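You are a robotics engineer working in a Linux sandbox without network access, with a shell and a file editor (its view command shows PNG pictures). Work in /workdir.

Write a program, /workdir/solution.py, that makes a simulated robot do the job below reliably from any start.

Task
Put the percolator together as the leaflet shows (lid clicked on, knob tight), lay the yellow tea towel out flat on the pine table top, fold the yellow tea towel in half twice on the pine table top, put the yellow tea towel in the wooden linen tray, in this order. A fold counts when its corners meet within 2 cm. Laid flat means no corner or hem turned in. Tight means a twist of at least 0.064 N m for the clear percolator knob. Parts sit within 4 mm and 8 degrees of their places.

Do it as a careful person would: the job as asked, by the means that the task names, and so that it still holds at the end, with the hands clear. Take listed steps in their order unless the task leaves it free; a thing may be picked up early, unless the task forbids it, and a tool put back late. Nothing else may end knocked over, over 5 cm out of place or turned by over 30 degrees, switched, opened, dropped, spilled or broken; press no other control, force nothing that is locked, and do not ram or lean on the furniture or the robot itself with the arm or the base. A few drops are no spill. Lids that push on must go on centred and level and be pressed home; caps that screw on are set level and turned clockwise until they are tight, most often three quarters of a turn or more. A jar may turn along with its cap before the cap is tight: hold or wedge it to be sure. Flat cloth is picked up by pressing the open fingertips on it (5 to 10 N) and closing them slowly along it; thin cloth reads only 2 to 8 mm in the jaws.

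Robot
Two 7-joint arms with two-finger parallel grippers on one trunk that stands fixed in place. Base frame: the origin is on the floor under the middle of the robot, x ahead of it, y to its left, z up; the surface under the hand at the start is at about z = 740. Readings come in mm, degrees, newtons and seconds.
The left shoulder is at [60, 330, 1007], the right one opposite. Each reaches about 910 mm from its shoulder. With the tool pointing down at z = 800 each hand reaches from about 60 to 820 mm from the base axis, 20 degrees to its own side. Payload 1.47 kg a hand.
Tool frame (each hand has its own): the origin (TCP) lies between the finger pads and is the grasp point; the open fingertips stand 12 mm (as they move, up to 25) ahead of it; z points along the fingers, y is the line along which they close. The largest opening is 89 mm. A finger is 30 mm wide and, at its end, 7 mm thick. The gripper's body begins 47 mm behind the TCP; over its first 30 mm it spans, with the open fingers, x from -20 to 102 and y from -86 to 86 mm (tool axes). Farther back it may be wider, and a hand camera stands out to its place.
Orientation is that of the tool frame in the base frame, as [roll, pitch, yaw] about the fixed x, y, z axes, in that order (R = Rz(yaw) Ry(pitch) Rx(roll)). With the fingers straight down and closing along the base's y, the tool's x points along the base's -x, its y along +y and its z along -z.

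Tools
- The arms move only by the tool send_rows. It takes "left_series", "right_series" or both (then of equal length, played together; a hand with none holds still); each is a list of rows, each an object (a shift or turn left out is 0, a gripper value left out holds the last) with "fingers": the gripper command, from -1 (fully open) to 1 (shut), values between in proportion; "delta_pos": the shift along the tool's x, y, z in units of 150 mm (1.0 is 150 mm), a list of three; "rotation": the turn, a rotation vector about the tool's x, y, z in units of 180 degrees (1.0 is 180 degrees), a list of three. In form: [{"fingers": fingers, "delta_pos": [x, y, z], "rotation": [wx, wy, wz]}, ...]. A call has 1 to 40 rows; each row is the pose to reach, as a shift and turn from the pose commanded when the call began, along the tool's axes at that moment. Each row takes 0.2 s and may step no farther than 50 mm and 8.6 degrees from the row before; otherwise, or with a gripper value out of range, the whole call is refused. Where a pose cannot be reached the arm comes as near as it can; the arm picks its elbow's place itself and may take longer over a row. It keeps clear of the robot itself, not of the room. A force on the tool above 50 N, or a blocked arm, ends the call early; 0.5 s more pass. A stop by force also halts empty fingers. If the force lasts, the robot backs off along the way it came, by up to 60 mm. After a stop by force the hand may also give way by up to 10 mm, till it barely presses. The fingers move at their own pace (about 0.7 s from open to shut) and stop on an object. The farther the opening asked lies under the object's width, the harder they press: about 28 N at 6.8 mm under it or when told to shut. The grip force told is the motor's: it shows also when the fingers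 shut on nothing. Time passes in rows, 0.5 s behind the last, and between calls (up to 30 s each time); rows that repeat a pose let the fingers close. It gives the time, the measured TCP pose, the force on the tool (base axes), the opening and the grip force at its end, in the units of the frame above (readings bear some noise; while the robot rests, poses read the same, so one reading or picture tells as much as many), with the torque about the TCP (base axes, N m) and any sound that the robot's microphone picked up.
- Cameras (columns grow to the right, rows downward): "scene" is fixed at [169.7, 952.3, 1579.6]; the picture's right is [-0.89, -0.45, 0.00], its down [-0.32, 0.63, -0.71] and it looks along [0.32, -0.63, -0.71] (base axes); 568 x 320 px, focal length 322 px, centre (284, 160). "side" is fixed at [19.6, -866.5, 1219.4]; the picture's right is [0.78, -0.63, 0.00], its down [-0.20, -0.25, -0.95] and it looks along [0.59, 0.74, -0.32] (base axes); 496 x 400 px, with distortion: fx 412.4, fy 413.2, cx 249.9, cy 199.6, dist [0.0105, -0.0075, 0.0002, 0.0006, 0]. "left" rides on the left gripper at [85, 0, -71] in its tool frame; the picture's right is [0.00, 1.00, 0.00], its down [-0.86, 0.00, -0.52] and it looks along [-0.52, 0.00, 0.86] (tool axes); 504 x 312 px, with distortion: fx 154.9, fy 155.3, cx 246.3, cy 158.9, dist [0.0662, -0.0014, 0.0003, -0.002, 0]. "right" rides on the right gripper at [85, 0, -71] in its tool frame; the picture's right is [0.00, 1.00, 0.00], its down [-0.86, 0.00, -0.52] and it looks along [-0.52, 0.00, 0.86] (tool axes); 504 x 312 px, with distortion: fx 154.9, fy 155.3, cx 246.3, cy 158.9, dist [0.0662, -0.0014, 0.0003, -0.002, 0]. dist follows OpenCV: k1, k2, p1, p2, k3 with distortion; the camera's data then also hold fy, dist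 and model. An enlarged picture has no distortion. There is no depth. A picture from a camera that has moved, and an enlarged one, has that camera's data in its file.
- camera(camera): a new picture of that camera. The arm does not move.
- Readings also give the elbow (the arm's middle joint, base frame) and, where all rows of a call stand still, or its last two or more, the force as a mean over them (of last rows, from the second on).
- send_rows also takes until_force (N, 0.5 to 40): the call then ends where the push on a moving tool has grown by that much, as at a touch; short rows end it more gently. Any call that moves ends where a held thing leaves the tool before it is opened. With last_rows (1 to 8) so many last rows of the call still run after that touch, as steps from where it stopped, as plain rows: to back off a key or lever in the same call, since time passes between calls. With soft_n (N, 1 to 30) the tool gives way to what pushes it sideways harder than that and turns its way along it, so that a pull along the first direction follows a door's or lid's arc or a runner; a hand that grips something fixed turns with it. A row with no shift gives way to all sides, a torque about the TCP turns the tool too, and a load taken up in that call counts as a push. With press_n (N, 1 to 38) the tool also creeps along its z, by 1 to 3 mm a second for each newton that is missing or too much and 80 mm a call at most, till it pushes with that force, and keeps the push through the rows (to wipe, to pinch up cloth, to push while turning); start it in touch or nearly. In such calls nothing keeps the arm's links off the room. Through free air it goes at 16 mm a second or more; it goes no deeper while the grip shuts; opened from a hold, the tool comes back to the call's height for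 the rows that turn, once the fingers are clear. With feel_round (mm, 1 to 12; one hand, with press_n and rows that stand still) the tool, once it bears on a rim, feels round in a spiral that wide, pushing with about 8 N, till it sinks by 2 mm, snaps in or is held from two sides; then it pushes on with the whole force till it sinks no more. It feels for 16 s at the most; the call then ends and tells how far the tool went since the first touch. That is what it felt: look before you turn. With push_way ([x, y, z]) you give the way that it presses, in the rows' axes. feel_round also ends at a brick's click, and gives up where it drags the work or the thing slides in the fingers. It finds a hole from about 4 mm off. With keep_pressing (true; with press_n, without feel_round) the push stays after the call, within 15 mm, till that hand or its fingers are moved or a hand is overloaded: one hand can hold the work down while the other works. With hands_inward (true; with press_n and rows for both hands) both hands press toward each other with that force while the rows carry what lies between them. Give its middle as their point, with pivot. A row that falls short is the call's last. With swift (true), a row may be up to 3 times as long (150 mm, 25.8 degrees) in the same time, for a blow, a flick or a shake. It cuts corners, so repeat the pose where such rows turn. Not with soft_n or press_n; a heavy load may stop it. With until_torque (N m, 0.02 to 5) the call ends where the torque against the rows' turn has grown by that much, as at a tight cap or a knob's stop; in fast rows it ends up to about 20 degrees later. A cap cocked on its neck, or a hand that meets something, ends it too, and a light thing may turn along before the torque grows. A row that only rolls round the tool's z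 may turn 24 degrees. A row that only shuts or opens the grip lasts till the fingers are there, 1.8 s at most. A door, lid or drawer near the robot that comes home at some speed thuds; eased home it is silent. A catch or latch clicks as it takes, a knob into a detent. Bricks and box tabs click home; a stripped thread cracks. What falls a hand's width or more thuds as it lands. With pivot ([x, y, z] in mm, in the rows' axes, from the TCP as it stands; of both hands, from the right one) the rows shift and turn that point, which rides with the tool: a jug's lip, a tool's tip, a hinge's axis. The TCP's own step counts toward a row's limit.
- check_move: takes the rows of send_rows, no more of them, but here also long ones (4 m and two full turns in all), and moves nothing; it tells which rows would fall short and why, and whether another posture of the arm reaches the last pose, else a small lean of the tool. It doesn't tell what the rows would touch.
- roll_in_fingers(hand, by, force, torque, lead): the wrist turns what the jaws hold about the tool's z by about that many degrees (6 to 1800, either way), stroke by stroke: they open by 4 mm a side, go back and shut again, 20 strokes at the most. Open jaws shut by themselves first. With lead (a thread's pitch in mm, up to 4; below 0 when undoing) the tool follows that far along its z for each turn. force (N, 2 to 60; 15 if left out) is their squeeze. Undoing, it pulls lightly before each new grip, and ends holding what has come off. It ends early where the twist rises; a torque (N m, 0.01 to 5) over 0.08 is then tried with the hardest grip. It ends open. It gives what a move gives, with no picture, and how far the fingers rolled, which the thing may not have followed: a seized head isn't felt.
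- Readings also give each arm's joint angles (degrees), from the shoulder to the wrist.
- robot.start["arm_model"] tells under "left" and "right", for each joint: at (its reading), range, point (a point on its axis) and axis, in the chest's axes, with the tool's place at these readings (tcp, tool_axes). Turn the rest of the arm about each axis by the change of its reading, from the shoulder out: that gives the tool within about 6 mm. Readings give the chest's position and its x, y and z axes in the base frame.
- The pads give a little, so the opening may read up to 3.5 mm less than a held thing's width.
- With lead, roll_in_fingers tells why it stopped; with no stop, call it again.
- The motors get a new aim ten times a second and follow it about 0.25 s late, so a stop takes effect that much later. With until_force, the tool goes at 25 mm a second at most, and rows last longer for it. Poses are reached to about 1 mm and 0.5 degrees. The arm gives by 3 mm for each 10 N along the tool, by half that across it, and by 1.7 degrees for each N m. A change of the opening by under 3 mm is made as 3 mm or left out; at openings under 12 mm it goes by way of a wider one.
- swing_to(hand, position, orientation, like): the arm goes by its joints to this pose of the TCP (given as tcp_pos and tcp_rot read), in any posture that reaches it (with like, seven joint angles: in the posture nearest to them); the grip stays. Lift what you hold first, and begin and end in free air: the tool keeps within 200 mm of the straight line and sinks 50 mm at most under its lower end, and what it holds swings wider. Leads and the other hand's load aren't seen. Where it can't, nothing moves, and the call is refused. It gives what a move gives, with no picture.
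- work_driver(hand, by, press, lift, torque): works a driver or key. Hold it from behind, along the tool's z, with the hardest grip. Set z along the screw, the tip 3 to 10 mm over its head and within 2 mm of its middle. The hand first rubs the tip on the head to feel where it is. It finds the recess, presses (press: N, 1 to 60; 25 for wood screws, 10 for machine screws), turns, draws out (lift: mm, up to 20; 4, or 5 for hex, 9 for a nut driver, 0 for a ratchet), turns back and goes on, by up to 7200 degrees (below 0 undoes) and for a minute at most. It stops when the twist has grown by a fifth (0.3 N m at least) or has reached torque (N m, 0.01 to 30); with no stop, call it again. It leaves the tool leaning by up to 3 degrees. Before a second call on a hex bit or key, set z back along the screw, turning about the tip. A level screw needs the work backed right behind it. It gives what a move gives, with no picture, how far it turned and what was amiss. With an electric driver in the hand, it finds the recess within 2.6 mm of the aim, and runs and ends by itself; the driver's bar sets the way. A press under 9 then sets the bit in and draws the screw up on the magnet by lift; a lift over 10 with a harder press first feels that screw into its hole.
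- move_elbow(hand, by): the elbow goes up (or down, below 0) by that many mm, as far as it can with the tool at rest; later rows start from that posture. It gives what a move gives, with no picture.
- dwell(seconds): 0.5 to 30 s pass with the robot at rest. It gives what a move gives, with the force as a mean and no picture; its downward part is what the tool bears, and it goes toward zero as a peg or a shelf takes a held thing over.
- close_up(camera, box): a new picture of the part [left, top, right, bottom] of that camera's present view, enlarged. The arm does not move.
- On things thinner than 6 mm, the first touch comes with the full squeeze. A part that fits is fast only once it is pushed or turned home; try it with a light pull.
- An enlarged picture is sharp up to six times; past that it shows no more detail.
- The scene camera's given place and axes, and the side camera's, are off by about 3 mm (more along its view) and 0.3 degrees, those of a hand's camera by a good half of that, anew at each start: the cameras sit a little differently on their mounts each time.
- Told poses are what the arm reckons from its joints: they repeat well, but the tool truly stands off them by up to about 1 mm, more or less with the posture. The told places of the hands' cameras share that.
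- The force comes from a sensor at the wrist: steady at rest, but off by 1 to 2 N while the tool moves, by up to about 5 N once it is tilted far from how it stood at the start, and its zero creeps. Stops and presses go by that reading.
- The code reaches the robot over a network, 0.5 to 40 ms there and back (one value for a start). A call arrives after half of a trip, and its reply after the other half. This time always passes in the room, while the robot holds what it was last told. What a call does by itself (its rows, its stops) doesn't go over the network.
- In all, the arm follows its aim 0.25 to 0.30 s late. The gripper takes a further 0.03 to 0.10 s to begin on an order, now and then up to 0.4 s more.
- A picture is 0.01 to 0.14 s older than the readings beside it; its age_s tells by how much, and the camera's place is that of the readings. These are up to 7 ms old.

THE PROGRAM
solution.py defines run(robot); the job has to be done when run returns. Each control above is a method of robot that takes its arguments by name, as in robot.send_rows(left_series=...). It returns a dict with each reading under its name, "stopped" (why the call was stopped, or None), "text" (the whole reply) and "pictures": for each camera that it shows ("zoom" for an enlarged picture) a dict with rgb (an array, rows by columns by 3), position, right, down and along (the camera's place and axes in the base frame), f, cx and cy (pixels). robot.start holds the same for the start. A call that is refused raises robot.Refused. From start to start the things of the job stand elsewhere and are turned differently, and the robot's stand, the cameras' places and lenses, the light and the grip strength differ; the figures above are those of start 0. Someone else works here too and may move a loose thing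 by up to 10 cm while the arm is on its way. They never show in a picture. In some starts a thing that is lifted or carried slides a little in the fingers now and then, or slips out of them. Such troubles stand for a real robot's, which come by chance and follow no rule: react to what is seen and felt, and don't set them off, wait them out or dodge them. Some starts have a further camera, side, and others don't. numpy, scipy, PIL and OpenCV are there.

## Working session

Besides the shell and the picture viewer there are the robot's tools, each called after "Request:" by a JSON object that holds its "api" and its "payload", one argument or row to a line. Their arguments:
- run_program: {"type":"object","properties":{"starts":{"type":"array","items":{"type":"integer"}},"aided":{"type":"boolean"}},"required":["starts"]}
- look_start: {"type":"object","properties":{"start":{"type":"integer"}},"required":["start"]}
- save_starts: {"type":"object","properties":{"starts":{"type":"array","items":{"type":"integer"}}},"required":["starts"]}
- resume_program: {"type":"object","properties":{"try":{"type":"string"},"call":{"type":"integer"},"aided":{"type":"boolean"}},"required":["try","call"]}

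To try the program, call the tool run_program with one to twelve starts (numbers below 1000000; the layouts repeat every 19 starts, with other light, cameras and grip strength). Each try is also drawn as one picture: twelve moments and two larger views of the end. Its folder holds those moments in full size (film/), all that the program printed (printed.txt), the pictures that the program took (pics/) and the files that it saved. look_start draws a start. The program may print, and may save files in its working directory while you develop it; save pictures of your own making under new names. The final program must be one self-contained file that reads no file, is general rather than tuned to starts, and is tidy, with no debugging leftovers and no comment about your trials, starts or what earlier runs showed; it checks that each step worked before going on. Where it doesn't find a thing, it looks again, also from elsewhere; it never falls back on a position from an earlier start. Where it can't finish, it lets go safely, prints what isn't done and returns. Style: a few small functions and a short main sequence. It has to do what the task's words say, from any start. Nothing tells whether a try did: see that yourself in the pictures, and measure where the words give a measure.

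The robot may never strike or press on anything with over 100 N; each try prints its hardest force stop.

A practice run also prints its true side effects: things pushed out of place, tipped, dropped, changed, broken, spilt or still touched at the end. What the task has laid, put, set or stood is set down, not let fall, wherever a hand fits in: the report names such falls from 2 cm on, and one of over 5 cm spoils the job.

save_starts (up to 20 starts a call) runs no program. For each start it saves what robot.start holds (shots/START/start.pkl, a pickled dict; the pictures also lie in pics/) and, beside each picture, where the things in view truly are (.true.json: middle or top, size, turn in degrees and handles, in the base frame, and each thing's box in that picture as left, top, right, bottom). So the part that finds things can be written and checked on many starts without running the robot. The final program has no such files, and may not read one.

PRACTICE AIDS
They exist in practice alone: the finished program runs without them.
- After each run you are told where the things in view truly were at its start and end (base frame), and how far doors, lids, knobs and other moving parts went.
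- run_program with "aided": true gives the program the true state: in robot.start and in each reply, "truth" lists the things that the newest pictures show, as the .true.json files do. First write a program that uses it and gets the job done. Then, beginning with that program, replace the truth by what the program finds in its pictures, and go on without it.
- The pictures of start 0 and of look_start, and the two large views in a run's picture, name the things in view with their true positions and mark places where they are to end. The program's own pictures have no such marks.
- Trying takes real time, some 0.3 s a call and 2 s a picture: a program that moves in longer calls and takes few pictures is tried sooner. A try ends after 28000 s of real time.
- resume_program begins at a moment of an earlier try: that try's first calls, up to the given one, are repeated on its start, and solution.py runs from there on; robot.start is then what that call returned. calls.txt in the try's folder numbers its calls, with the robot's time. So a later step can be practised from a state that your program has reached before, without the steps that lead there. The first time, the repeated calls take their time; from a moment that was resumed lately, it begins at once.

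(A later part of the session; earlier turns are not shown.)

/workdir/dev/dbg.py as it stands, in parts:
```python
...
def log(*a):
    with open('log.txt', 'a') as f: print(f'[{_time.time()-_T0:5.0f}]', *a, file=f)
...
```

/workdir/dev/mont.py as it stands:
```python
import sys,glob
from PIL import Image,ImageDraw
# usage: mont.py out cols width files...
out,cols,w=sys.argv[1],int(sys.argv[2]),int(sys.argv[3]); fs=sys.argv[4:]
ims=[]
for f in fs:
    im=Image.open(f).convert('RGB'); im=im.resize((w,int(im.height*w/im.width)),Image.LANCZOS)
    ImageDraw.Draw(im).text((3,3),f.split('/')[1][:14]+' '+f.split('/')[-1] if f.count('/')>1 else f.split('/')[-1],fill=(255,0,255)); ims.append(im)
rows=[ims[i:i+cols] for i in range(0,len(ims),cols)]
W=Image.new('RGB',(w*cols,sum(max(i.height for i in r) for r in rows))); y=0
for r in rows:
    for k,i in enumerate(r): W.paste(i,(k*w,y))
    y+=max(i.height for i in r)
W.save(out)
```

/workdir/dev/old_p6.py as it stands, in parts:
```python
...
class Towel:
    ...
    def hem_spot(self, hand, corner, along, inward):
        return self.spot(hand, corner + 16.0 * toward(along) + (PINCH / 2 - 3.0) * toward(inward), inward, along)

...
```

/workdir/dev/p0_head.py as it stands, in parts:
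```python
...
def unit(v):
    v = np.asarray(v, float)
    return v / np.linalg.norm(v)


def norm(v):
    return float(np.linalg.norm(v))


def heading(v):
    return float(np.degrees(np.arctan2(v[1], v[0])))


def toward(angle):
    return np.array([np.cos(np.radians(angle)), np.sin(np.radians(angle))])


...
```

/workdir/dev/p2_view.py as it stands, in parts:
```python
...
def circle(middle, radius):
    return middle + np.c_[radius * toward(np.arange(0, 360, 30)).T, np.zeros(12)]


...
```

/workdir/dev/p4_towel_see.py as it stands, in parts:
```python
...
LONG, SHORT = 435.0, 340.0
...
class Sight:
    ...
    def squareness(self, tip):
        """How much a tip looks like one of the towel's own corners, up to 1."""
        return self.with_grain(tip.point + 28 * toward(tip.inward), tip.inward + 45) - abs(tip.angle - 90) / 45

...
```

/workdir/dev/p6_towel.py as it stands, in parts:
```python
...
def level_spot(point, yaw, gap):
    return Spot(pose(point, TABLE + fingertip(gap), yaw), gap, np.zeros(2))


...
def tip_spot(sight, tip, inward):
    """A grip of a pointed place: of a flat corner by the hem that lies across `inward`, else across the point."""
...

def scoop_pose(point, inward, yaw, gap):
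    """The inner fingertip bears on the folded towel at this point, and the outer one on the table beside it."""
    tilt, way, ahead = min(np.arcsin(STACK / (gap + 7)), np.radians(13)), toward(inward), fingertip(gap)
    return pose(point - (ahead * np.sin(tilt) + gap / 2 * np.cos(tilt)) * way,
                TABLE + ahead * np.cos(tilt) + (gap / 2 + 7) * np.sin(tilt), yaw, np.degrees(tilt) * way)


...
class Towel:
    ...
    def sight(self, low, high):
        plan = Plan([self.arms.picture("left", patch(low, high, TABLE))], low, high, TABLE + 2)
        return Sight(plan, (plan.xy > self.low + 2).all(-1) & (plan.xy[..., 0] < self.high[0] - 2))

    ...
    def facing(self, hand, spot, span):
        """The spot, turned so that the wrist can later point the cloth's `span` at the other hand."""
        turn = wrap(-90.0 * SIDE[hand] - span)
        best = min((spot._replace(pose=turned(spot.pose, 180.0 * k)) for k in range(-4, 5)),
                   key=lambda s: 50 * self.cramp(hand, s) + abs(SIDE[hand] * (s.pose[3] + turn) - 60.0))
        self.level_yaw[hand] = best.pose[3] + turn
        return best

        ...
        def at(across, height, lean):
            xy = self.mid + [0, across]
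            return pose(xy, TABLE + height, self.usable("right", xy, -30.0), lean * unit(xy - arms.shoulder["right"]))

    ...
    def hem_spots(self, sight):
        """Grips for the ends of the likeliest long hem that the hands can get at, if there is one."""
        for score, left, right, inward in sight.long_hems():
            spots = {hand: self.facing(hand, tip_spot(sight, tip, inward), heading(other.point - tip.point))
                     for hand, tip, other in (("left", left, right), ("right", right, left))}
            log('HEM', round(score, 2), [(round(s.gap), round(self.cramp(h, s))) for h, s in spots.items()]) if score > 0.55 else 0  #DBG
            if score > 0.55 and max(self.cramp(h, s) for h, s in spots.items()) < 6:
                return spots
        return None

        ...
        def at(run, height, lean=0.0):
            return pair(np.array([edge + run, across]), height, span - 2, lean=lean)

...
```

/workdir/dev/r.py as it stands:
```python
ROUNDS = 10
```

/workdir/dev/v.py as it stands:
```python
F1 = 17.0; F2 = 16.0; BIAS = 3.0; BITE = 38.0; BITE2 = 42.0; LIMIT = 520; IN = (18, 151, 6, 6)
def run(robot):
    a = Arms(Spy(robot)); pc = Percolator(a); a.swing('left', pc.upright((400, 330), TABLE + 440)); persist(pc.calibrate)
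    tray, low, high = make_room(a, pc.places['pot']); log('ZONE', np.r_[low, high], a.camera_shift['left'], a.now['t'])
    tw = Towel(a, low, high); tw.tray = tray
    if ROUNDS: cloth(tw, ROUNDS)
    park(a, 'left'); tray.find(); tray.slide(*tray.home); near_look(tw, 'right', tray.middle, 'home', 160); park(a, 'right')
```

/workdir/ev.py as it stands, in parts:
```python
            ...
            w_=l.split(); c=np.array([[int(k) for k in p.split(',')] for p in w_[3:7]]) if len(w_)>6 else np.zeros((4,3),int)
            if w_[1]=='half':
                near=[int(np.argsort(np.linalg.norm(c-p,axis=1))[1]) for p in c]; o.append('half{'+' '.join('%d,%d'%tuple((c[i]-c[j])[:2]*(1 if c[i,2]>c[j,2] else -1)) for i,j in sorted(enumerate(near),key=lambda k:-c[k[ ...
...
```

```bash
cd /workdir; sed -i "s/            if w_\[1\]=='half':/            if w_[1] in ('s4','s8','s15','hang','laid'): continue\n            if w_[1]=='half':/" ev.py; ./ev.py 081 190 10,11,16,1,8 >/dev/null;  ./ev.py 081 190 | sed -E 's/ZONE[^|]*//; s/\|[0-9]+ (half|folded|smoothed) 0\.[0-9]+//g' | cut -c1-1200; ./ev.py 081 190 10,11,16,1,8 >/dev/null
```

```text
== 1 |1  0.223 r4.7 |2  0.368 TRAIL 418 0 l2.1 W501/2.1/2.3 |3  0.567 [0.93 0.92] l2.3 r2.3 W388/2.3/2.3 |4  0.458 [0.65] <0 [-14 -8. -14 -8. ] 0 165 255> r3.1 |5  0.593 [1.0] TRAIL 356 0 TROUBLE trails too short |6  0.463 [0.99 0.65 -0.42] r8.3 |7  0.469 TRAIL 404 0 l6.0 W500/6.0/2.9 |8  0.515 [0.78 0.7 0.59] l4.4 r2.3 W399/2.3/2.1 |9  0.969 [1.16 0.87] <0 [7 -20 -20 4] 4 21 12> l2.3 r2.3 W408/2.3/2.3 |10  0.964 [1.16] <0 [6 3 -14 -24. ] 6 10 7> l2.3 r2.3 W410/2.3/2.3 |11  1.003 [1.17 1.11] <0 [5 -2 -2 -3] 1 8 4> FOLD1 l2.3 r2.3 half{1,1 -2,4}  LEAN 35 35 32  |14  0.26 folded<15>{-1,3,1 -5,0,4 -12,3,9} <3 [-1 -8 0 6] 3 9 8>  smoothed<14>{0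,4,1 -5,2,4 -12,4,7} |16  0.266 <3 [5 -7 1 7] 4 10 8> AWAY LIFT 7.5 7.5 lift<10>{-1,3,1 -6,1,4 -4,5,8} |24  0.258 in<13>{0,8,2 -1,6,6 0,8,10} <3 [5 -5 3 -6] 8 4 2> DONE 709
== 10 |1  0.198 r7.2 |2  0.247 TRAIL 223 0 TROUBLE trails too short |3  0.237 r1.9 |4  0.391 TRAIL 421 0 l2.3 W501/2.3/1.9 |5  0.589 [0.99 0.92 0.51] l2.7 r8.4 W405/2.3/2.7 |6  0.726 [0.95 -0.62 -0.73] <0 [-17. 4 -17. 4] 2 109 149> l6.8 r3.4 W388/2.3/3.0 |7  0.911 [1.08 0.74 0.51] <0 [7 -41 -48 7. ] 11 45 12> l2.3 r2.3 W415/2.3/2.3 |8  0.989 [1.11 1.04] <0 [7 -5 -6 -7] 3 10 14> l3.0 r1.9 W399/3.0/1.9 |9  0.979 [1.06] <0 [4 -12 -4 -6] 5 12 16> l2.7 r2.3 W398/2.7/2.3 |10  0.908 [1.17 0.28] <0 [8 -11 -9 -41] 7 19 6> l2.3 r2.3 W405/2.3/2.3 |11  0.999 [1.14 1.07]
== 11 |1  0.204 r10.9 |2  0.334 TRAIL 321 -1 l3.9 W455/3.6/3.1 |3  0.485 [0.9 -0.91] <0 [-32 1. -32 1. ] 32 165 225> l3.9 r3.1 W375/3.6/3.1 |4  0.734 [0.6 -0.84] r5.7 |5  0.48 TRAIL 403 -0 l6.8 W499/3.1/2.3 |6  0.559 [1.01 0.36] l7.3 r2.1 W409/2.9/2.1 |7  0.85 [1.01] l5.2 r2.3 W406/3.1/2.3 |8  0.883 [1.16 0.53] l2.9 r3.6 W409/2.3/2.3 |9  0.999 [1.07 1.04] <0 [6 -2 -2 -3] 1 20 28> l6.5 r5.7 W413/2.3/2.1 |10  0.996 [1.04 0.94] <0 [7 -0 -4 -7] 4 20 28> l6.0 r2.3 W407/2.9/2.3 |11  0.872 [1.15 1.01]
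== 15 |1  0.231 r2.8 |2  0.432 [-0.74 -0.86] TRAIL 372 0 l6.8 W498/2.0/2.8 |3  0.543 [1.0 0.41] l7.2 r2.5 W407/1.5/2.5 |4  1.006 [1.13 1.1] <0 [5 -0 0 -5] 2 9 8> FOLD1 l6.5 r2.5 half{-1,0 7,13}  LEAN 35 35 32  |7  0.259 folded<19>{2,2,1 -3,-4,2 -10,-1,16} <3 [-2 -5. -0 3] 2 3 6>  smoothed<15>{2,2,1 -1,0,1 -9,2,11} |9  0.263 <3 [2 -6 2. 5] 3 5 7> AWAY LIFT 8.5 7.2 lift<9>{1,2,1 -2,0,2 -2,1,9} |17  0.256 in<15>{-1,7,1 -1,2,3 2,5,14} <3 [4 -4 2 -7] 7 4 4> DONE 428
== 16 |1  0.213 r4.4 |2  0.4 [0.42] TRAIL 324 0 l2.3 W438/2.3/2.8 |3  0.591 [0.99 0.73 -0.39] l12.0 r2.3 W359/4.4/2.3 |4  0.78 [1.04 0.33] l2.3 r2.3 W376/2.3/2.3 |5  0.827 r2.3 |6  0.459 TRAIL 398 -0 l3.2 W500/3.2/2.3 |7  0.577 [0.96 0.23] r4.8 |8  0.569 TRAIL 401 0 l10.8 W496/10.3/1.6 |9  0.563 [0.91 0.84] l2.1 r8.5 W384/2.1/3.2 |10  0.471 [0.8 0.68 -0.4] <0 [-37 -4 -37 -4] 2 167 241> r2.8 |11  0.432 TRAIL 396 -1 l4.4 W498/4.8/2.3 |12  0.572 [1.04 0.72 0.47]
== 2 |1  0.21 r12.3 |2  0.372 TRAIL 388 0 l5.1 W479/2.5/12.3 |3  0.563 [1.03 0.75 0.68] l2.5 r2.5 W411/2.5/2.5 |4  0.815 [1.03 0.85] l3.6 r2.5 W390/3.6/2.5 |5  0.966 [1.03 -0.62 -0.89] <0 [7 -6 -13 -9] 8 29 9> l2.5 r2.9 W413/2.5/2.5 |6  0.985 [1.17] <0 [6 -4 -2 -11. ] 6 8 8> FOLD1 l2.5 r2.5 half{1,-4 1,-1}  LEAN 35 35 35  |9  0.257 folded<23>{0,-2,2 -2,-3,4 -9,-16,14} <3 [0 -4 -4. 3] 2 6 10>  smoothed<18>{1,-1,2 -1,-2,4 -5,-8,15} |11  0.26 <3 [-2 2 -1 2] 3 7 8> AWAY LIFT 7.2 9.7 lift<17>{1,-2,2 -1,-3,5 -2,-8,15} |19  0.253 in<21>{-2,1,2 -4,-4,9 -4,-13,16} <3 [3. -4 -5 -1] 4 4 7> DONE 538
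== 3 |1  0.208 r0.0 ! not in the hand |2  0.224 r7.1 |3  0.38 [0.2] TRAIL 343 -0 l7.6 W460/2.8/3.2 |4  0.528 [1.01 -0.8] l2.3 r2.8 W408/2.3/2.8 |5  0.887 [1.16 0.14] l2.3 r2.8 W410/2.3/2.3 |6  1.007 [1.17 1.02] <0 [5 -2 4 -2] 5 14 20> l4.4 r2.8 W414/2.3/2.3 |7  1.012 [1.15 1.15] <0 [4 -0 2 -1] 1 6 5> FOLD1 l2.3 r2.3 half{1,4 -1,6}  LEAN 35 35 30  |10  0.257 folded<18>{1,3,1 -4,-1,3 -7,4,16} <3 [-0 -5 -0 0] 1 4 4>  smoothed<17>{2,4,1 -2,1,1 -7,5,15} |12  0.258 <3 [1. -6. 1. 0] 2 4 4> AWAY LIFT 5.3 8.5 lift<18>{2,3,1 -3,0,3 -4,3,17} |20  0.253 in<20>{0,5,2 -3,2,4 0,2,20} <3 [0 -7 2 -4] 3 3 3> DONE 550
== 5 |1  0.194 r2.9 |2  0.524 TRAIL 358 1 l4.0 W474/3.2/2.9 |3  0.575 [1.11 0.56] l1.5 r2.5 W424/1.5/2.5 |4  0.908 [1.18 0.89] l4.0 r2.5 W411/2.5/2.5 |5  1.011 [1.17 1.13] <0 [1 2. 4 -3] 1 4 7> FOLD1 l2.5 r2.5 half{2,-11 1,-5}  LEAN 35 35 35  |8  0.255 folded<25>{-1,-7,1 -4,-6,4 -10,-19,12} <3 [-0 -5. -2 0] 2 6 10>  smoothed<18>{-2,-4,1 -5,-3,4 -9,-8,13} |10  0.257 <3 [-0 -4 -3 0] 3 4 5> AWAY LIFT 8.0 8.7 lift<17>{-1,-5,1 -2,-2,3 -6,-9,13} |18  0.252 in<20>{0,-2,2 0,-3,4 1,-10,17} <3 [1 -6 -3 -3] 4 5 5> DONE 478
== 6 |1  0.204 r5.6 |2  0.321 TRAIL 338 -1 l3.2 W421/3.2/3.2 |3  0.466 [0.81 0.51 -0.35] l8.1 r2.9 W347/2.9/2.3 |4  0.903 [1.11 0.78] l2.9 r6.4 W405/2.9/2.3 |5  1.008 [1.17 1.15 0.05] <0 [5 -3 2 -2. ] 1 10 10> FOLD1 l2.3 r2.3 half{7,-5 -2,-3}  LEAN 35 35 35  |8  0.26 folded<20>{2,-1,2 -9,-16,7 -5,-1,10} <3 [1 -3 -3 3] 1 5 5>  smoothed<12>{2,0,2 -5,1,8 -7,-6,8} |10  0.262 <3 [1. -0 -0 2] 2 4 6> AWAY LIFT 4.4 9.2 lift<13>{1,-1,2 -4,-1,8 -6,-8,8} |18  0.261 in<15>{-12,-8,0 -4,-12,8 -3,0,9} <3 [7. -11 -4 12] 6 6 10> DONE 493
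== 7 |1  0.199 r2.7 |2  0.386 TRAIL 386 1 l2.1 W498/2.1/2.7 |3  0.522 [0.97 0.52] l2.4 r2.4 W405/2.1/2.4 |4  0.989 [1.16 1.13] <0 [5 0 -17. -0] 3 9 10> l2.4 r13.2 W416/2.4/8.7 |5  1.006 [1.17 1.14] <0 [6 -5 -1 -1] 2 8 4> FOLD1 l6.9 r5.7 half{-4,-5 -2,-3}  LEAN 35 35 35  |8  0.258 folded<19>{-3,-3,1 -11,-11,3 -3,6,4} <3 [2 -8 -5 6] 4 8 11>  smoothed<10>{-4,-4,1 -3,5,2 -9,-1,3} |10  0.259 <3 [3 -7 -3 6] 4 5 8> AWAY LIFT 13.2 6.0 lift<10>{-3,-4,1 -3,6,2 -8,-2,3} |18  0.256 in<10>{1,1,1 1,9,3 -2,3,4} <3 [8 -8 -4 -0] 5 4 6> DONE 498
== 8 |1  0.238 r2.4 |2  0.428 TRAIL 419 0 l2.4 W500/2.4/2.4 |3  0.563 [1.05 0.72 0.64] l2.4 r2.4 W396/2.4/2.4 |4  0.809 r2.4 |5  0.469 TRAIL 423 0 l2.4 W499/2.4/2.4 |6  0.589 [1.02 0.37] l2.4 r2.4 W416/2.4/2.4 |7  0.904 [1.07] <0 [7 -44 -13 -19] 9 12 14> l12.5 r2.4 W399/12.0/2.4 |8  0.906 [1.14 0.88] <0 [6 -32 -5 -40] 5 24 6> l2.4 r5.3 W416/2.4/2.4 |9  1.011 [1.12 0.99] <0 [3 -4. 3 1] 0 6 7> FOLD1 l2.4 r2.4 half{-1,-3 1,2}  LEAN 35 35 35  |12  0.261 folded<17>{-1,-1,2 -2,1,4 -11,-10,8} <3 [2 -7 -3 8] 2 5 7>  smoothed<12>{0,-1,2 -1,0,4 -9,-2,7} |14  0.262 <3 [3 -7. -1 8] 3 3 5> AWAY LIFT 6.7 6.7 lift<10>{0,-1,2 -1,0,4 -7,-3,7} |22  0.254 in<18>{-2,-1,2 -1,-2,8 1,-3,18} <3 [1 -3 0 -7. ] 10 3 5> DONE 672
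== 9 |1  0.222 r3.9 |2  0.279 TRAIL 255 -0 TROUBLE trails too short |3  0.245 r7.1 |4  0.408 [0.41] TRAIL 301 0 l2.3 W452/2.3/2.3 |5  0.643 [1.14 0.92] l0.0 r2.3 ! not in the hand |6  0.641 [1.14] l5.5 r2.3 W408/2.3/2.3 |7  1.01 [1.16 1.14] <0 [1 3 3 -5] 1 8 8> FOLD1 l2.3 r2.3 half{-1,1 2,6}  LEAN 35 35 35  |10  0.266 folded<14>{-1,2,2 -3,-4,5 -11,-2,8} <3 [5 -7 -0 10] 3 5 6>  smoothed<13>{0,1,2 -2,-4,5 -10,0,9} |12  0.265 <3 [3 -7 1 8] 2 7 5> AWAY LIFT 5.3 7.6 lift<10>{-1,2,2 -3,-3,5 -5,2,8} |20  0.259 in<17>{0,5,1 2,1,6 5,4,16} <3 [4 -5 2 -2] 2 4 3> DONE 555
```

View /workdir/m0.png

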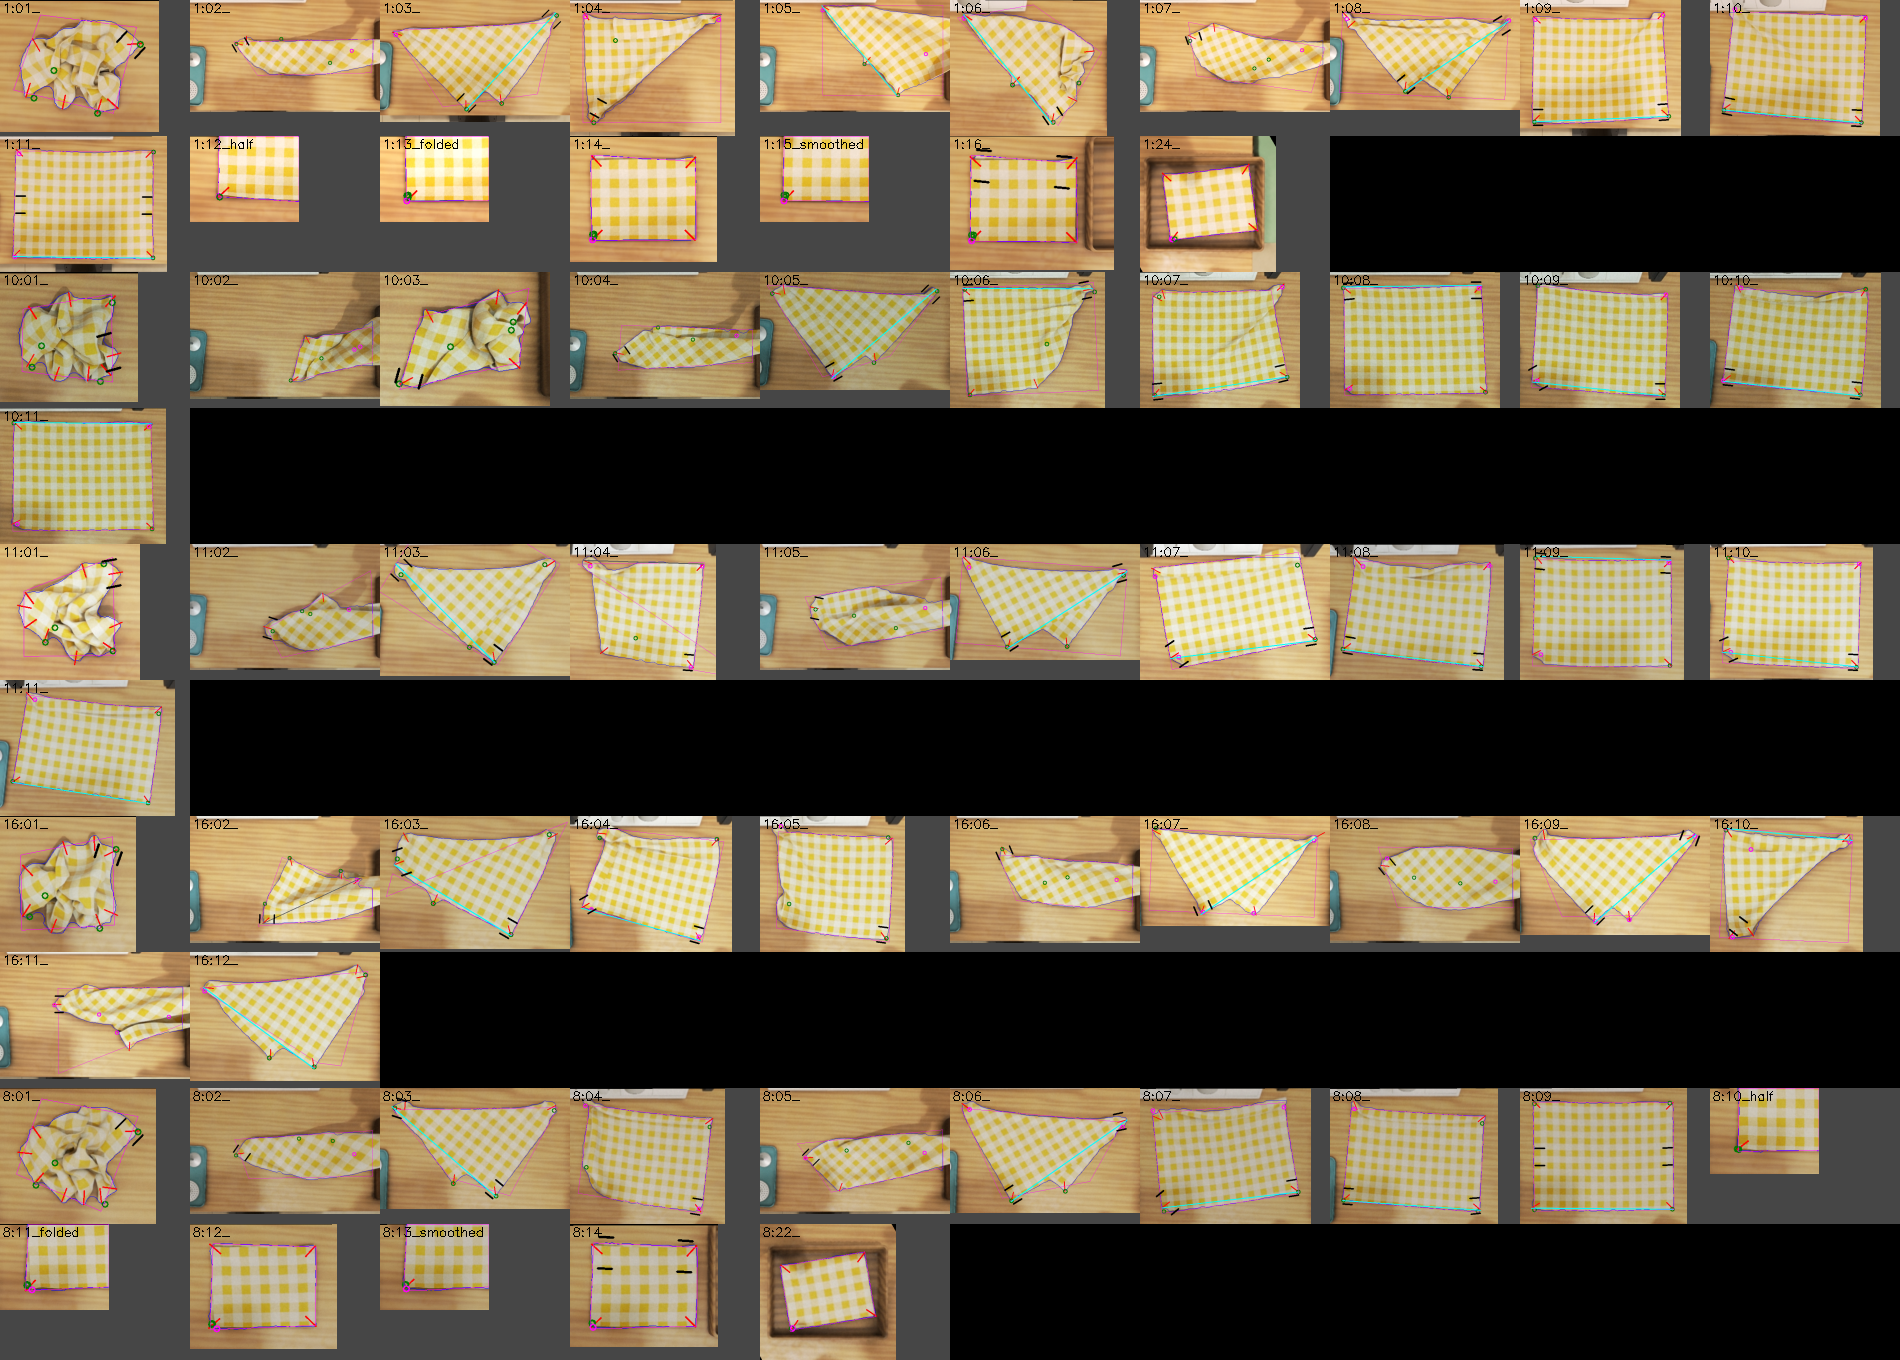

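```bash
cd /workdir; for s in 1 2 3 5 6 7 8 9 15; do echo == $s $(grep TRAY runs/081_start$s/log.txt | tail -3 | head -1 | cut -c9-50); grep -E "\] P (laid|in) " runs/081_start$s/log.txt | cut -c9-140; done; grep -E "swung|down" runs/081_start15/log.txt | cut -c9-160; python3 dev/mont.py m0.png 5 380 $(for s in 1 2 3 5 6 7 8 9 15; do ls runs/081_start$s/p*.png | tail -1; done)
```

```text
== 1 TRAY 0.49 [ 414. -280.5] 88.0 [ 4. -10.
P laid     <13> 335,-183,749  334,-185,753  336,-183,757  335,-191,747  | l 469,-192,778 g7.5 F1 T-0.04,0.03
P in       <13> 323,-188,749  322,-190,753  323,-188,757  323,-196,747  |
== 2 TRAY 0.61 [ 412. -341.1] 90.0 [ 2. -4.1
P laid     <22> 336,-232,756  339,-227,749  340,-228,747  337,-241,764  | l 466,-251,779 g7.2 F3 T-0.03,0.07
P in       <21> 324,-234,756  326,-229,749  328,-230,747  324,-243,763  |
== 3 TRAY 0.57 [ 410. -289.7] 90.0 [ 2. -5.7
P laid     <20> 346,-181,767  346,-183,747  347,-178,749  344,-181,751  | l 462,-198,778 g5.3 F1 T-0.01,0.07
P in       <20> 332,-187,767  332,-189,747  332,-184,749  329,-187,751  |
== 5 TRAY 0.5 [ 416. -285.3] 88.0 [ 6. -5.3 -
P laid     <19> 355,-166,750  355,-165,749  354,-164,747  355,-174,763  | l 470,-197,780 g7.6 F1 T-0.09,-0.02
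P in       <20> 353,-170,751  353,-169,749  353,-167,747  354,-177,764  |
== 6 TRAY 0.58 [ 414. -297.8] 88.0 [ 4. -4.8
P laid     <14> 340,-195,755  343,-196,747  331,-203,747  339,-207,755  | l 470,-208,781 g4.4 F5 T-0.05,0.12
P in       <15> 340,-196,756  343,-196,747  331,-204,747  339,-208,755  |
== 7 TRAY 0.57 [ 412. -294.1] 87.0 [ 2. -5.1
P laid     <10> 351,-176,750  351,-184,748  350,-185,747  348,-183,751  | l 469,-209,778 g12.9 F1 T0.11,0.05
P in       <10> 341,-174,750  341,-182,748  340,-183,747  338,-180,751  |
== 8 TRAY 0.6 [ 414. -290.6] 90.0 [ 4. -2.6
P laid     <18> 333,-193,755  332,-192,749  334,-192,747  335,-195,765  | l 466,-200,777 g6.7 F2 T-0.13,0.11
P in       <18> 319,-200,755  318,-199,749  320,-198,747  321,-201,765  |
== 9 TRAY 0.59 [ 412. -291.8] 90.0 [ 2. -3.8
P laid     <17> 344,-188,763  339,-192,747  340,-186,748  342,-190,753  | l 464,-201,782 g5.3 F5 T-0.01,0.11
P in       <17> 345,-188,763  340,-192,747  340,-187,748  342,-191,753  |
== 15 TRAY 0.58 [ 410. -312.7] 90.0 [ 0. -6.7
P laid     <16> 331,-218,762  328,-222,747  327,-216,748  327,-221,750  | l 462,-221,779 g8.0 F1 T-0.05,0.03
P in       <15> 328,-220,761  326,-225,747  325,-218,748  325,-223,750  |
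swung t 374.4 l [ 498.5  110.1 1022.7  266.6   -4.6    0.1] F [ 0.  -0.2  0.2] gap 88.8 0.1 q [ 18   6   8 100   1  78 112] 
swung t 374.4 r [ 483.9 -159.8 1022.5 -273.2   -4.5    0.3] F [ 0.3 -0.1 -0.7] gap 88.8 0.0 q [ 12  -1   9 108   2  77 114] 
down t 384.5 l [498.8  59.6 761.6 266.8  -4.8   0.2] F [-3.7  4.2 24.2] gap 63.2 8.7 q [ 23  29   8 113  -3  42 119] 
down t 384.5 r [ 489.2 -109.7  761.4 -273.5   -4.6    0.3] F [-1.6 -4.5 23.2] gap 63.2 8.4 q [ 17  24   9 122  -3  38 121] 
```

View /workdir/m0.png

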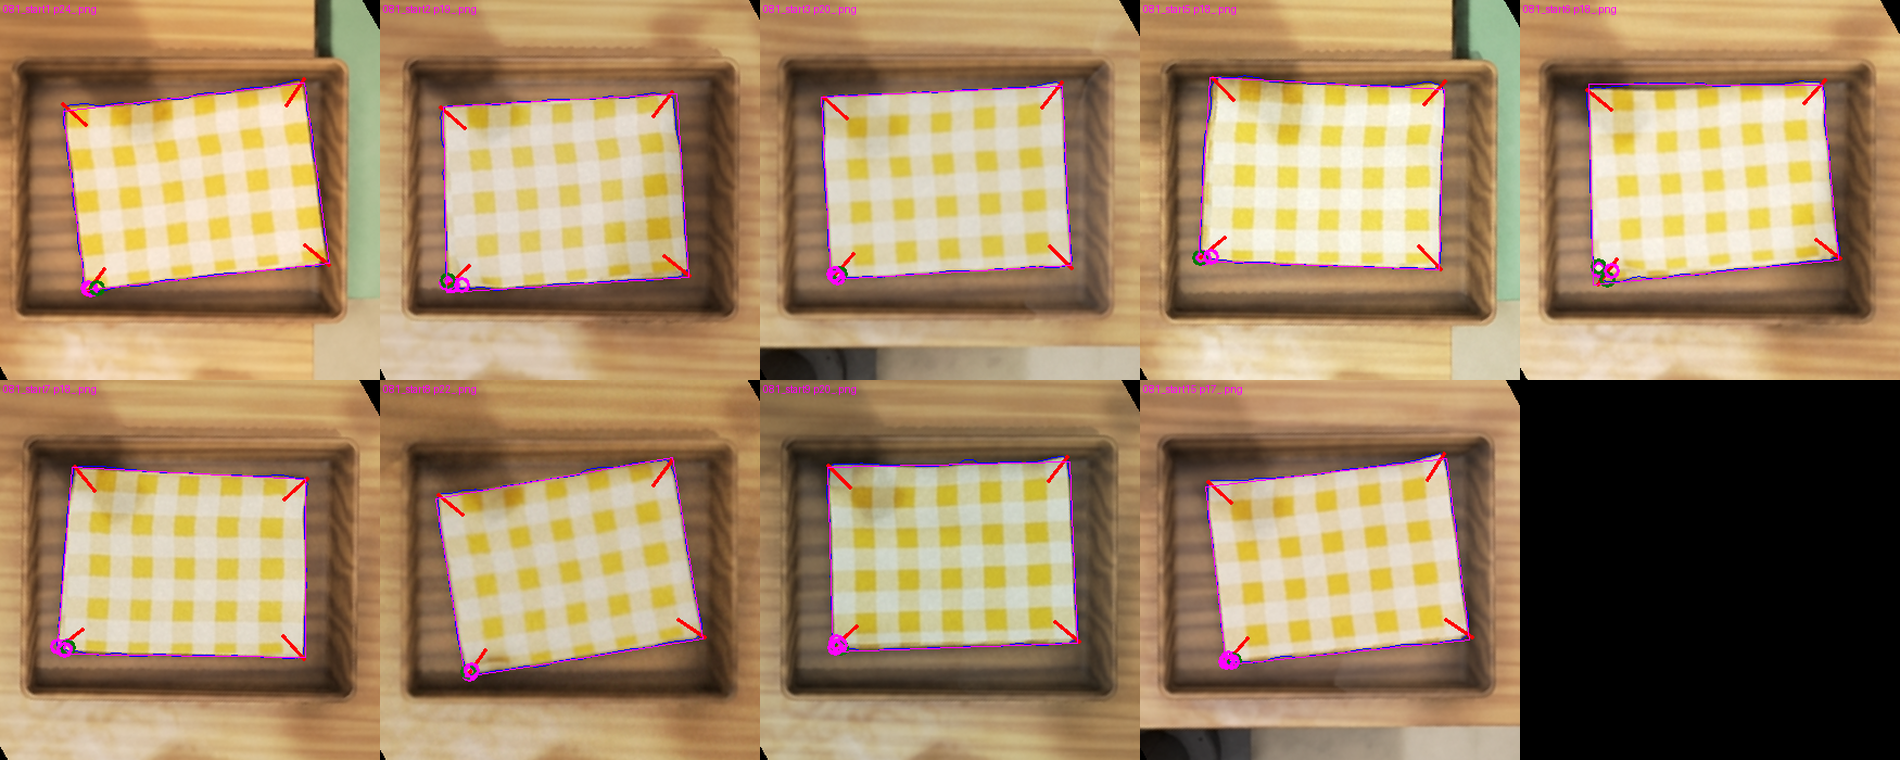

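```bash
cd /workdir && for s in 10 11 3; do echo == $s; grep -E "true" runs/081_start$s/log.txt | cut -c9-140 | sed -n 3,11p; done; cat > dev/t20.py <<'E'
import sys,glob,numpy as np,cv2
rows=[]
for f in sys.argv[1:]:
    d=np.load(glob.glob(f'runs/{f}*.npz')[0]); rgb=d['rgb']; low=d['low']; row=[]
    for k,c in enumerate(d['true']):
        p=(c[:2]-low).astype(int); im=cv2.copyMakeBorder(rgb,70,70,70,70,0)[p[0]+10:p[0]+130,p[1]+10:p[1]+130]
        im=cv2.resize(im,None,fx=2,fy=2,interpolation=cv2.INTER_CUBIC); cv2.circle(im,(120,120),3,(255,0,0),-1); im=np.ascontiguousarray(im[::-1,::-1,::-1]); cv2.putText(im,f'{f[4:]} c{k} z{int(c[2])-740}',(2,12),0,0.45,(0,0,0),1); row.append(im)
    rows.append(np.hstack(row))
if len(rows)%2: rows.append(rows[0]*0)
h=len(rows)//2
cv2.imwrite('m0.png',np.hstack([np.vstack(rows[:h]),np.vstack(rows[h:])]))
E
python3 dev/t20.py 081_start11/q0{7,8,9} 081_start11/q1{0,1} 081_start10/q0{8,9} 081_start10/q11 081_start3/q0{6,7}
```

```text
== 10
   true [[399, -378, 741], [347, -246, 741], [269, -138, 743], [382, -374, 743]] open 0.22 top 817.0
   true [[365, 58, 741], [413, -216, 744], [427, -370, 943], [456, -93, 741]] open 0.32 top 960.0
   true [[527, 162, 741], [305, -165, 741], [535, -368, 741], [259, -36, 751]] open 0.59 top 764.0
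   true [[269, 75, 744], [431, -170, 741], [597, -322, 741], [605, 92, 741]] open 0.73 top 765.0
   true [[269, 91, 744], [327, -340, 741], [619, -324, 753], [588, 76, 741]] open 0.91 top 762.0
   true [[601, 97, 741], [600, -326, 756], [276, -346, 741], [287, 77, 756]] open 0.99 top 756.0
   true [[631, 97, 741], [602, -324, 748], [271, -317, 741], [319, 99, 756]] open 0.98 top 756.0
   true [[316, 137, 750], [271, -297, 741], [606, -314, 745], [610, 81, 761]] open 0.91 top 761.0
   true [[604, 103, 741], [593, -322, 758], [272, -331, 741], [287, 92, 763]] open 0.99 top 763.0
== 11
   true [[301, -74, 741], [553, 194, 741], [344, -3, 743], [582, -220, 741]] open 0.47 top 779.0
   true [[602, -223, 752], [602, 142, 767], [367, -6, 741], [272, -186, 748]] open 0.72 top 767.0
   true [[352, -173, 741], [418, 111, 741], [396, -25, 741], [423, -277, 949]] open 0.4 top 961.0
   true [[306, -91, 741], [554, 217, 753], [304, 97, 741], [529, -268, 741]] open 0.55 top 765.0
   true [[388, -289, 741], [335, 120, 760], [577, 191, 752], [611, -236, 746]] open 0.85 top 762.0
   true [[607, -226, 756], [604, 168, 761], [346, 231, 741], [291, -201, 745]] open 0.88 top 762.0
   true [[267, -234, 741], [302, 176, 759], [608, 194, 744], [594, -230, 756]] open 0.99 top 759.0
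   true [[248, -227, 741], [297, 182, 759], [603, 190, 744], [584, -236, 749]] open 0.99 top 759.0
   true [[556, -228, 744], [601, 167, 759], [340, 238, 741], [271, -194, 741]] open 0.87 top 759.0
== 3
   true [[442, -164, 744], [363, -6, 749], [574, -211, 741], [461, -344, 927]] open 0.3 top 961.0
   true [[283, -180, 741], [583, 137, 741], [367, -68, 741], [562, -300, 744]] open 0.52 top 765.0
   true [[623, -313, 754], [625, 109, 749], [351, 138, 741], [311, -295, 742]] open 0.88 top 760.0
   true [[324, -346, 741], [288, 90, 741], [621, 117, 746], [633, -296, 763]] open 1.0 top 763.0
   true [[624, -316, 752], [617, 116, 754], [288, 118, 741], [292, -317, 743]] open 1.0 top 754.0
   true [[346, -348, 741], [346, 88, 741], [347, 92, 742], [346, -342, 745]] open 0.51 top 761.0
   true [[339, 93, 757], [346, 89, 741], [347, 92, 742], [342, 88, 744]] open 0.26 top 757.0
   true [[339, 93, 757], [346, 89, 741], [347, 92, 742], [342, 88, 744]] open 0.26 top 757.0
   true [[339, 102, 756], [346, 97, 741], [348, 101, 742], [344, 98, 742]] open 0.26 top 757.0
```

View /workdir/m0.png

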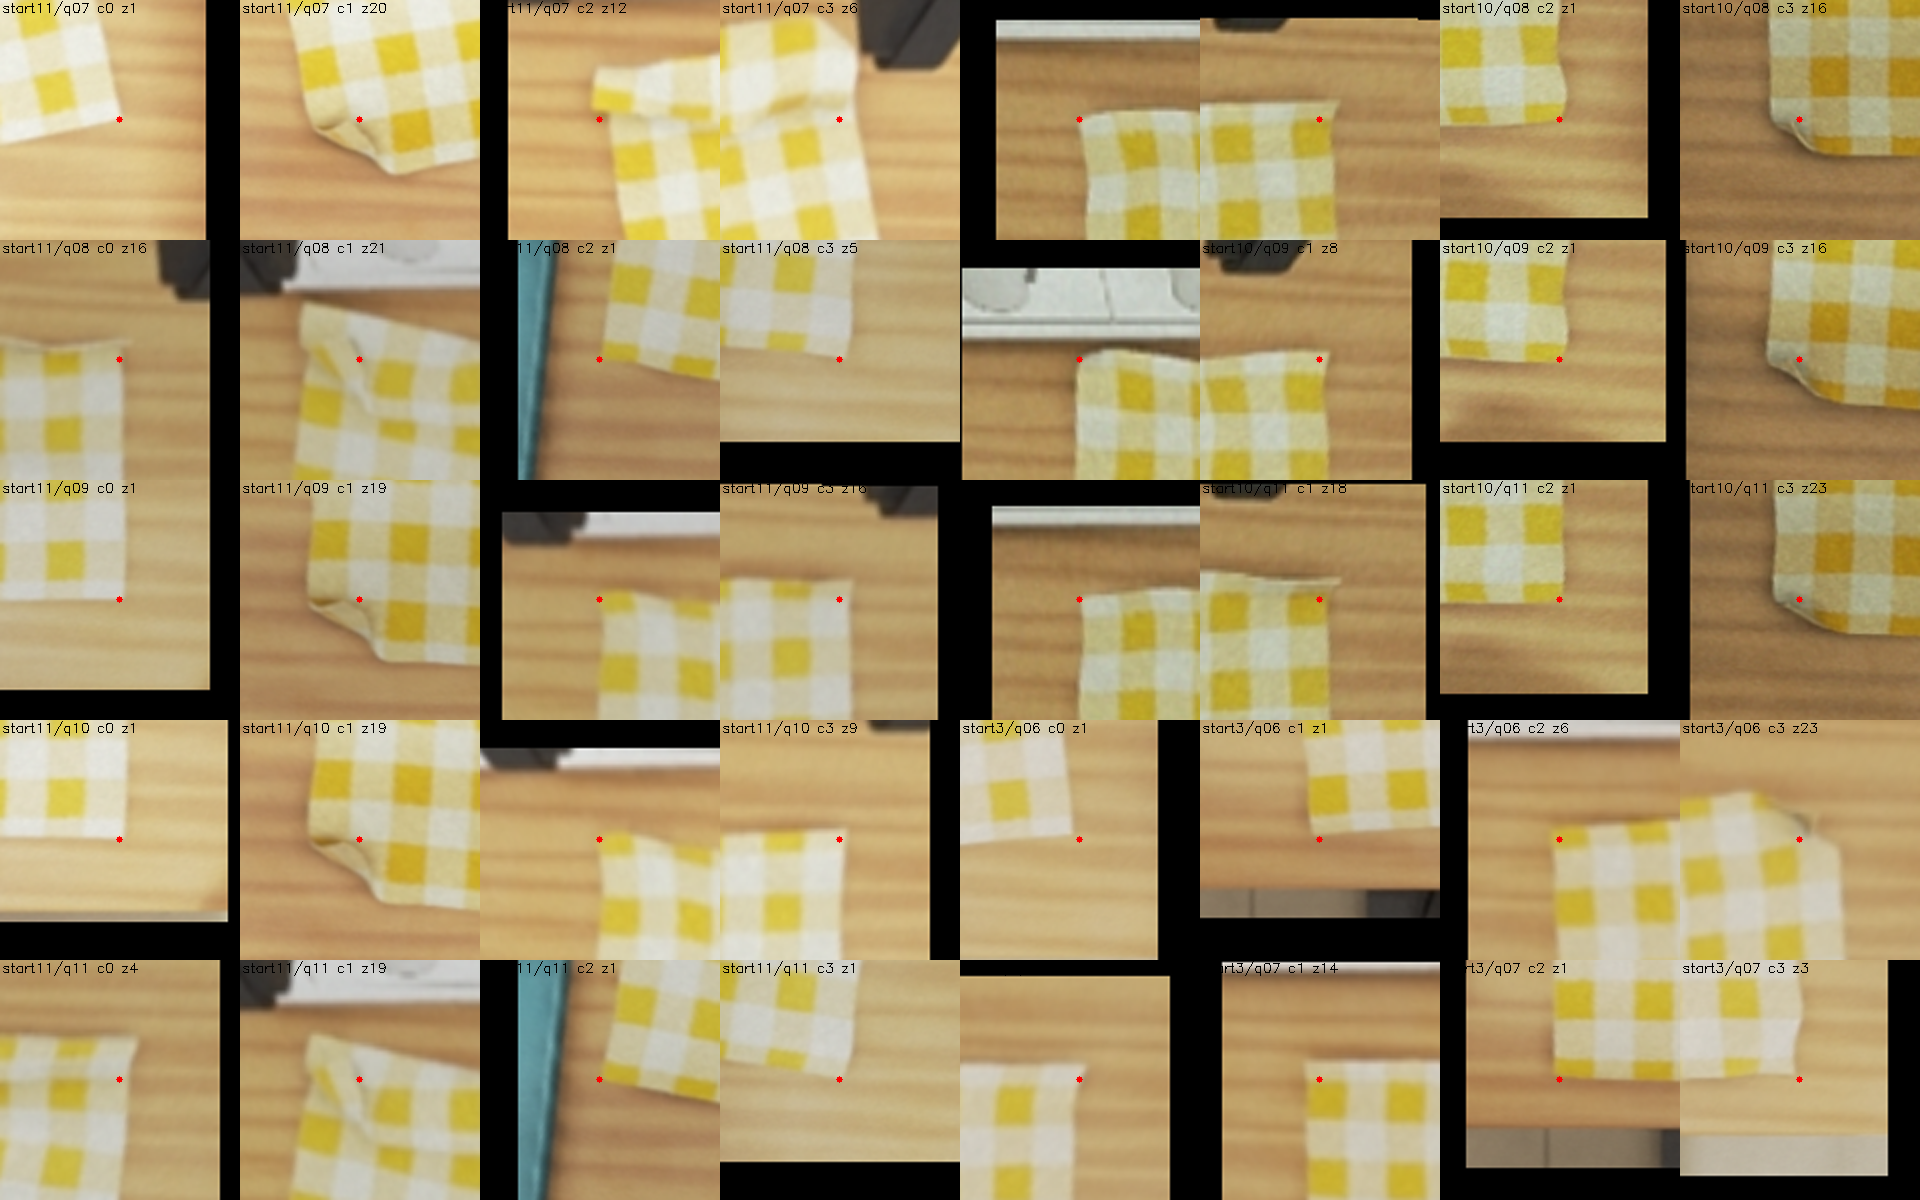

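```bash
cd /workdir && cat > dev/t21.py <<'E'
import glob,re,numpy as np
for d in sorted(glob.glob('runs/0[3-9]*_start*')):
    try: L=open(d+'/log.txt').read().split('\n')
    except: continue
    if not any('TRAIL' in l for l in L): continue
    c=None; H=[[] for _ in range(4)]; knot=[0]*4
    for l in L:
        l=l[8:].strip()
        if l.startswith('FOLD'): break
        if l.startswith('true'):
            c=np.array(eval(l[5:l.index('open')])); op=float(l.split('open')[1].split()[0])
            if op>0.84:
                for k in np.argsort(c[:,0])[:2]:
                    H[k].append('[%d]'%(c[k,2]-740)); knot[k]+=c[k,2]>752
        elif l.startswith('shut') and c is not None:
            p=np.array([float(k) for k in re.search(r'\[(.*?)\]',l).group(1).split()]); g=re.search(r'gap (\S+)',l).group(1)
            dist=np.linalg.norm(c[:,:2]-p[:2],axis=1); k=dist.argmin()
            if dist[k]<70: H[k].append('%s%s@%d%s'%(l.split()[3],g,dist[k],'e' if np.hypot(*p[4:])>1 else ''))
    for k in range(4):
        if knot[k]: print(d[5:],k,' '.join(H[k]))
E
python3 dev/t21.py
```

```text
047_start14 1 l8.0@37 l13.6@31 [25] l6.0@10e [1] [1]
047_start2 3 r5.1@35e [13] r2.5@34e
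081_start10 3 l2.7@36e l6.8@31e [16] [16] l2.7@11 [23]
081_start11 1 l3.9@15 l3.9@14 l6.8@8 [20] l5.2@12 [19] [19] l6.0@11
081_start15 3 r2.8@40e [16]
081_start7 3 r2.7@41e [17] r13.2@35e
```

```bash
cd /workdir && cat dev/off.py; cd dev && python3 - <<'E'
s=open('p6_towel.py').read()
s=s.replace('''def scoop_pose(''','''def hem_spot(sight, tip, other, inward):
    """A grip of a hem's end; where that end is folded up, of the top layer alone at the first place wide enough."""
    along, way = unit(other.point - tip.point), toward(inward)
    if sight.squareness(tip) < 0.4 and sight.mask.sum() < 0.93 * LONG * SHORT:
        for run in range(60, 135, 5):
            if sight.at(sight.mask, tip.point + (run - 15) * along + 66 * way):
                return level_spot(tip.point + run * along + 32 * way, inward + 90, 44.0)
    return tip_spot(sight, tip, inward)


def scoop_pose(''')
s=s.replace("self.facing(hand, tip_spot(sight, tip, inward), heading(other.point - tip.point))","self.facing(hand, hem_spot(sight, tip, other, inward), heading(other.point - tip.point))")
open('p6_towel.py','w').write(s)
E
cd .. && ./mk.sh p5_percolator.py p6_towel.py p7_room.py tw.py e21.py v.py r.py
```

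```text
import sys,json,glob,pickle,numpy as np,cv2
from PIL import Image
sys.path.insert(0,'/workdir')
def loadpic(f):
    d=json.load(open(f[:-4]+'.json')); d['rgb']=np.array(Image.open(f).convert('RGB')); return d
def ns(*parts):
    g={}
    for p in parts: exec(compile(open(f'/workdir/dev/{p}.py').read(),p,'exec'),g)
    return g
def sheet(ims,cols,out='/workdir/m0.png',w=None):
    ims=[cv2.cvtColor(i,cv2.COLOR_GRAY2RGB) if i.ndim==2 else i for i in ims]
    if w: ims=[cv2.resize(i,(w,int(i.shape[0]*w/i.shape[1])),interpolation=cv2.INTER_AREA) for i in ims]
    H=max(i.shape[0] for i in ims);W=max(i.shape[1] for i in ims); R=(len(ims)+cols-1)//cols
    o=np.zeros((H*R,W*cols,3),np.uint8)
    for k,i in enumerate(ims): o[k//cols*H:k//cols*H+i.shape[0],k%cols*W:k%cols*W+i.shape[1]]=i
    Image.fromarray(o).save(out)
def things(s):
    T={}
    for f in glob.glob(f'/workdir/shots/{s}/pics/*.true.json'):
        for t in json.load(open(f))['things']: T[t['name']]=t
    return T

def loadq(f,g):
    d=np.load(f); P=g['Plan'].__new__(g['Plan']); P.rgb=d['rgb']; P.seen=d['seen']; P.low=d['low']; P.cell=1.0
    P.xy=np.stack(np.meshgrid(P.low[0]+np.arange(P.rgb.shape[0]),P.low[1]+np.arange(P.rgb.shape[1]),indexing='ij'),-1)
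    z=d['zone']; return P,(P.xy[...,0]>z[0]+2)&(P.xy[...,0]<z[2]-2),d['true']
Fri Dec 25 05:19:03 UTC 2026
```

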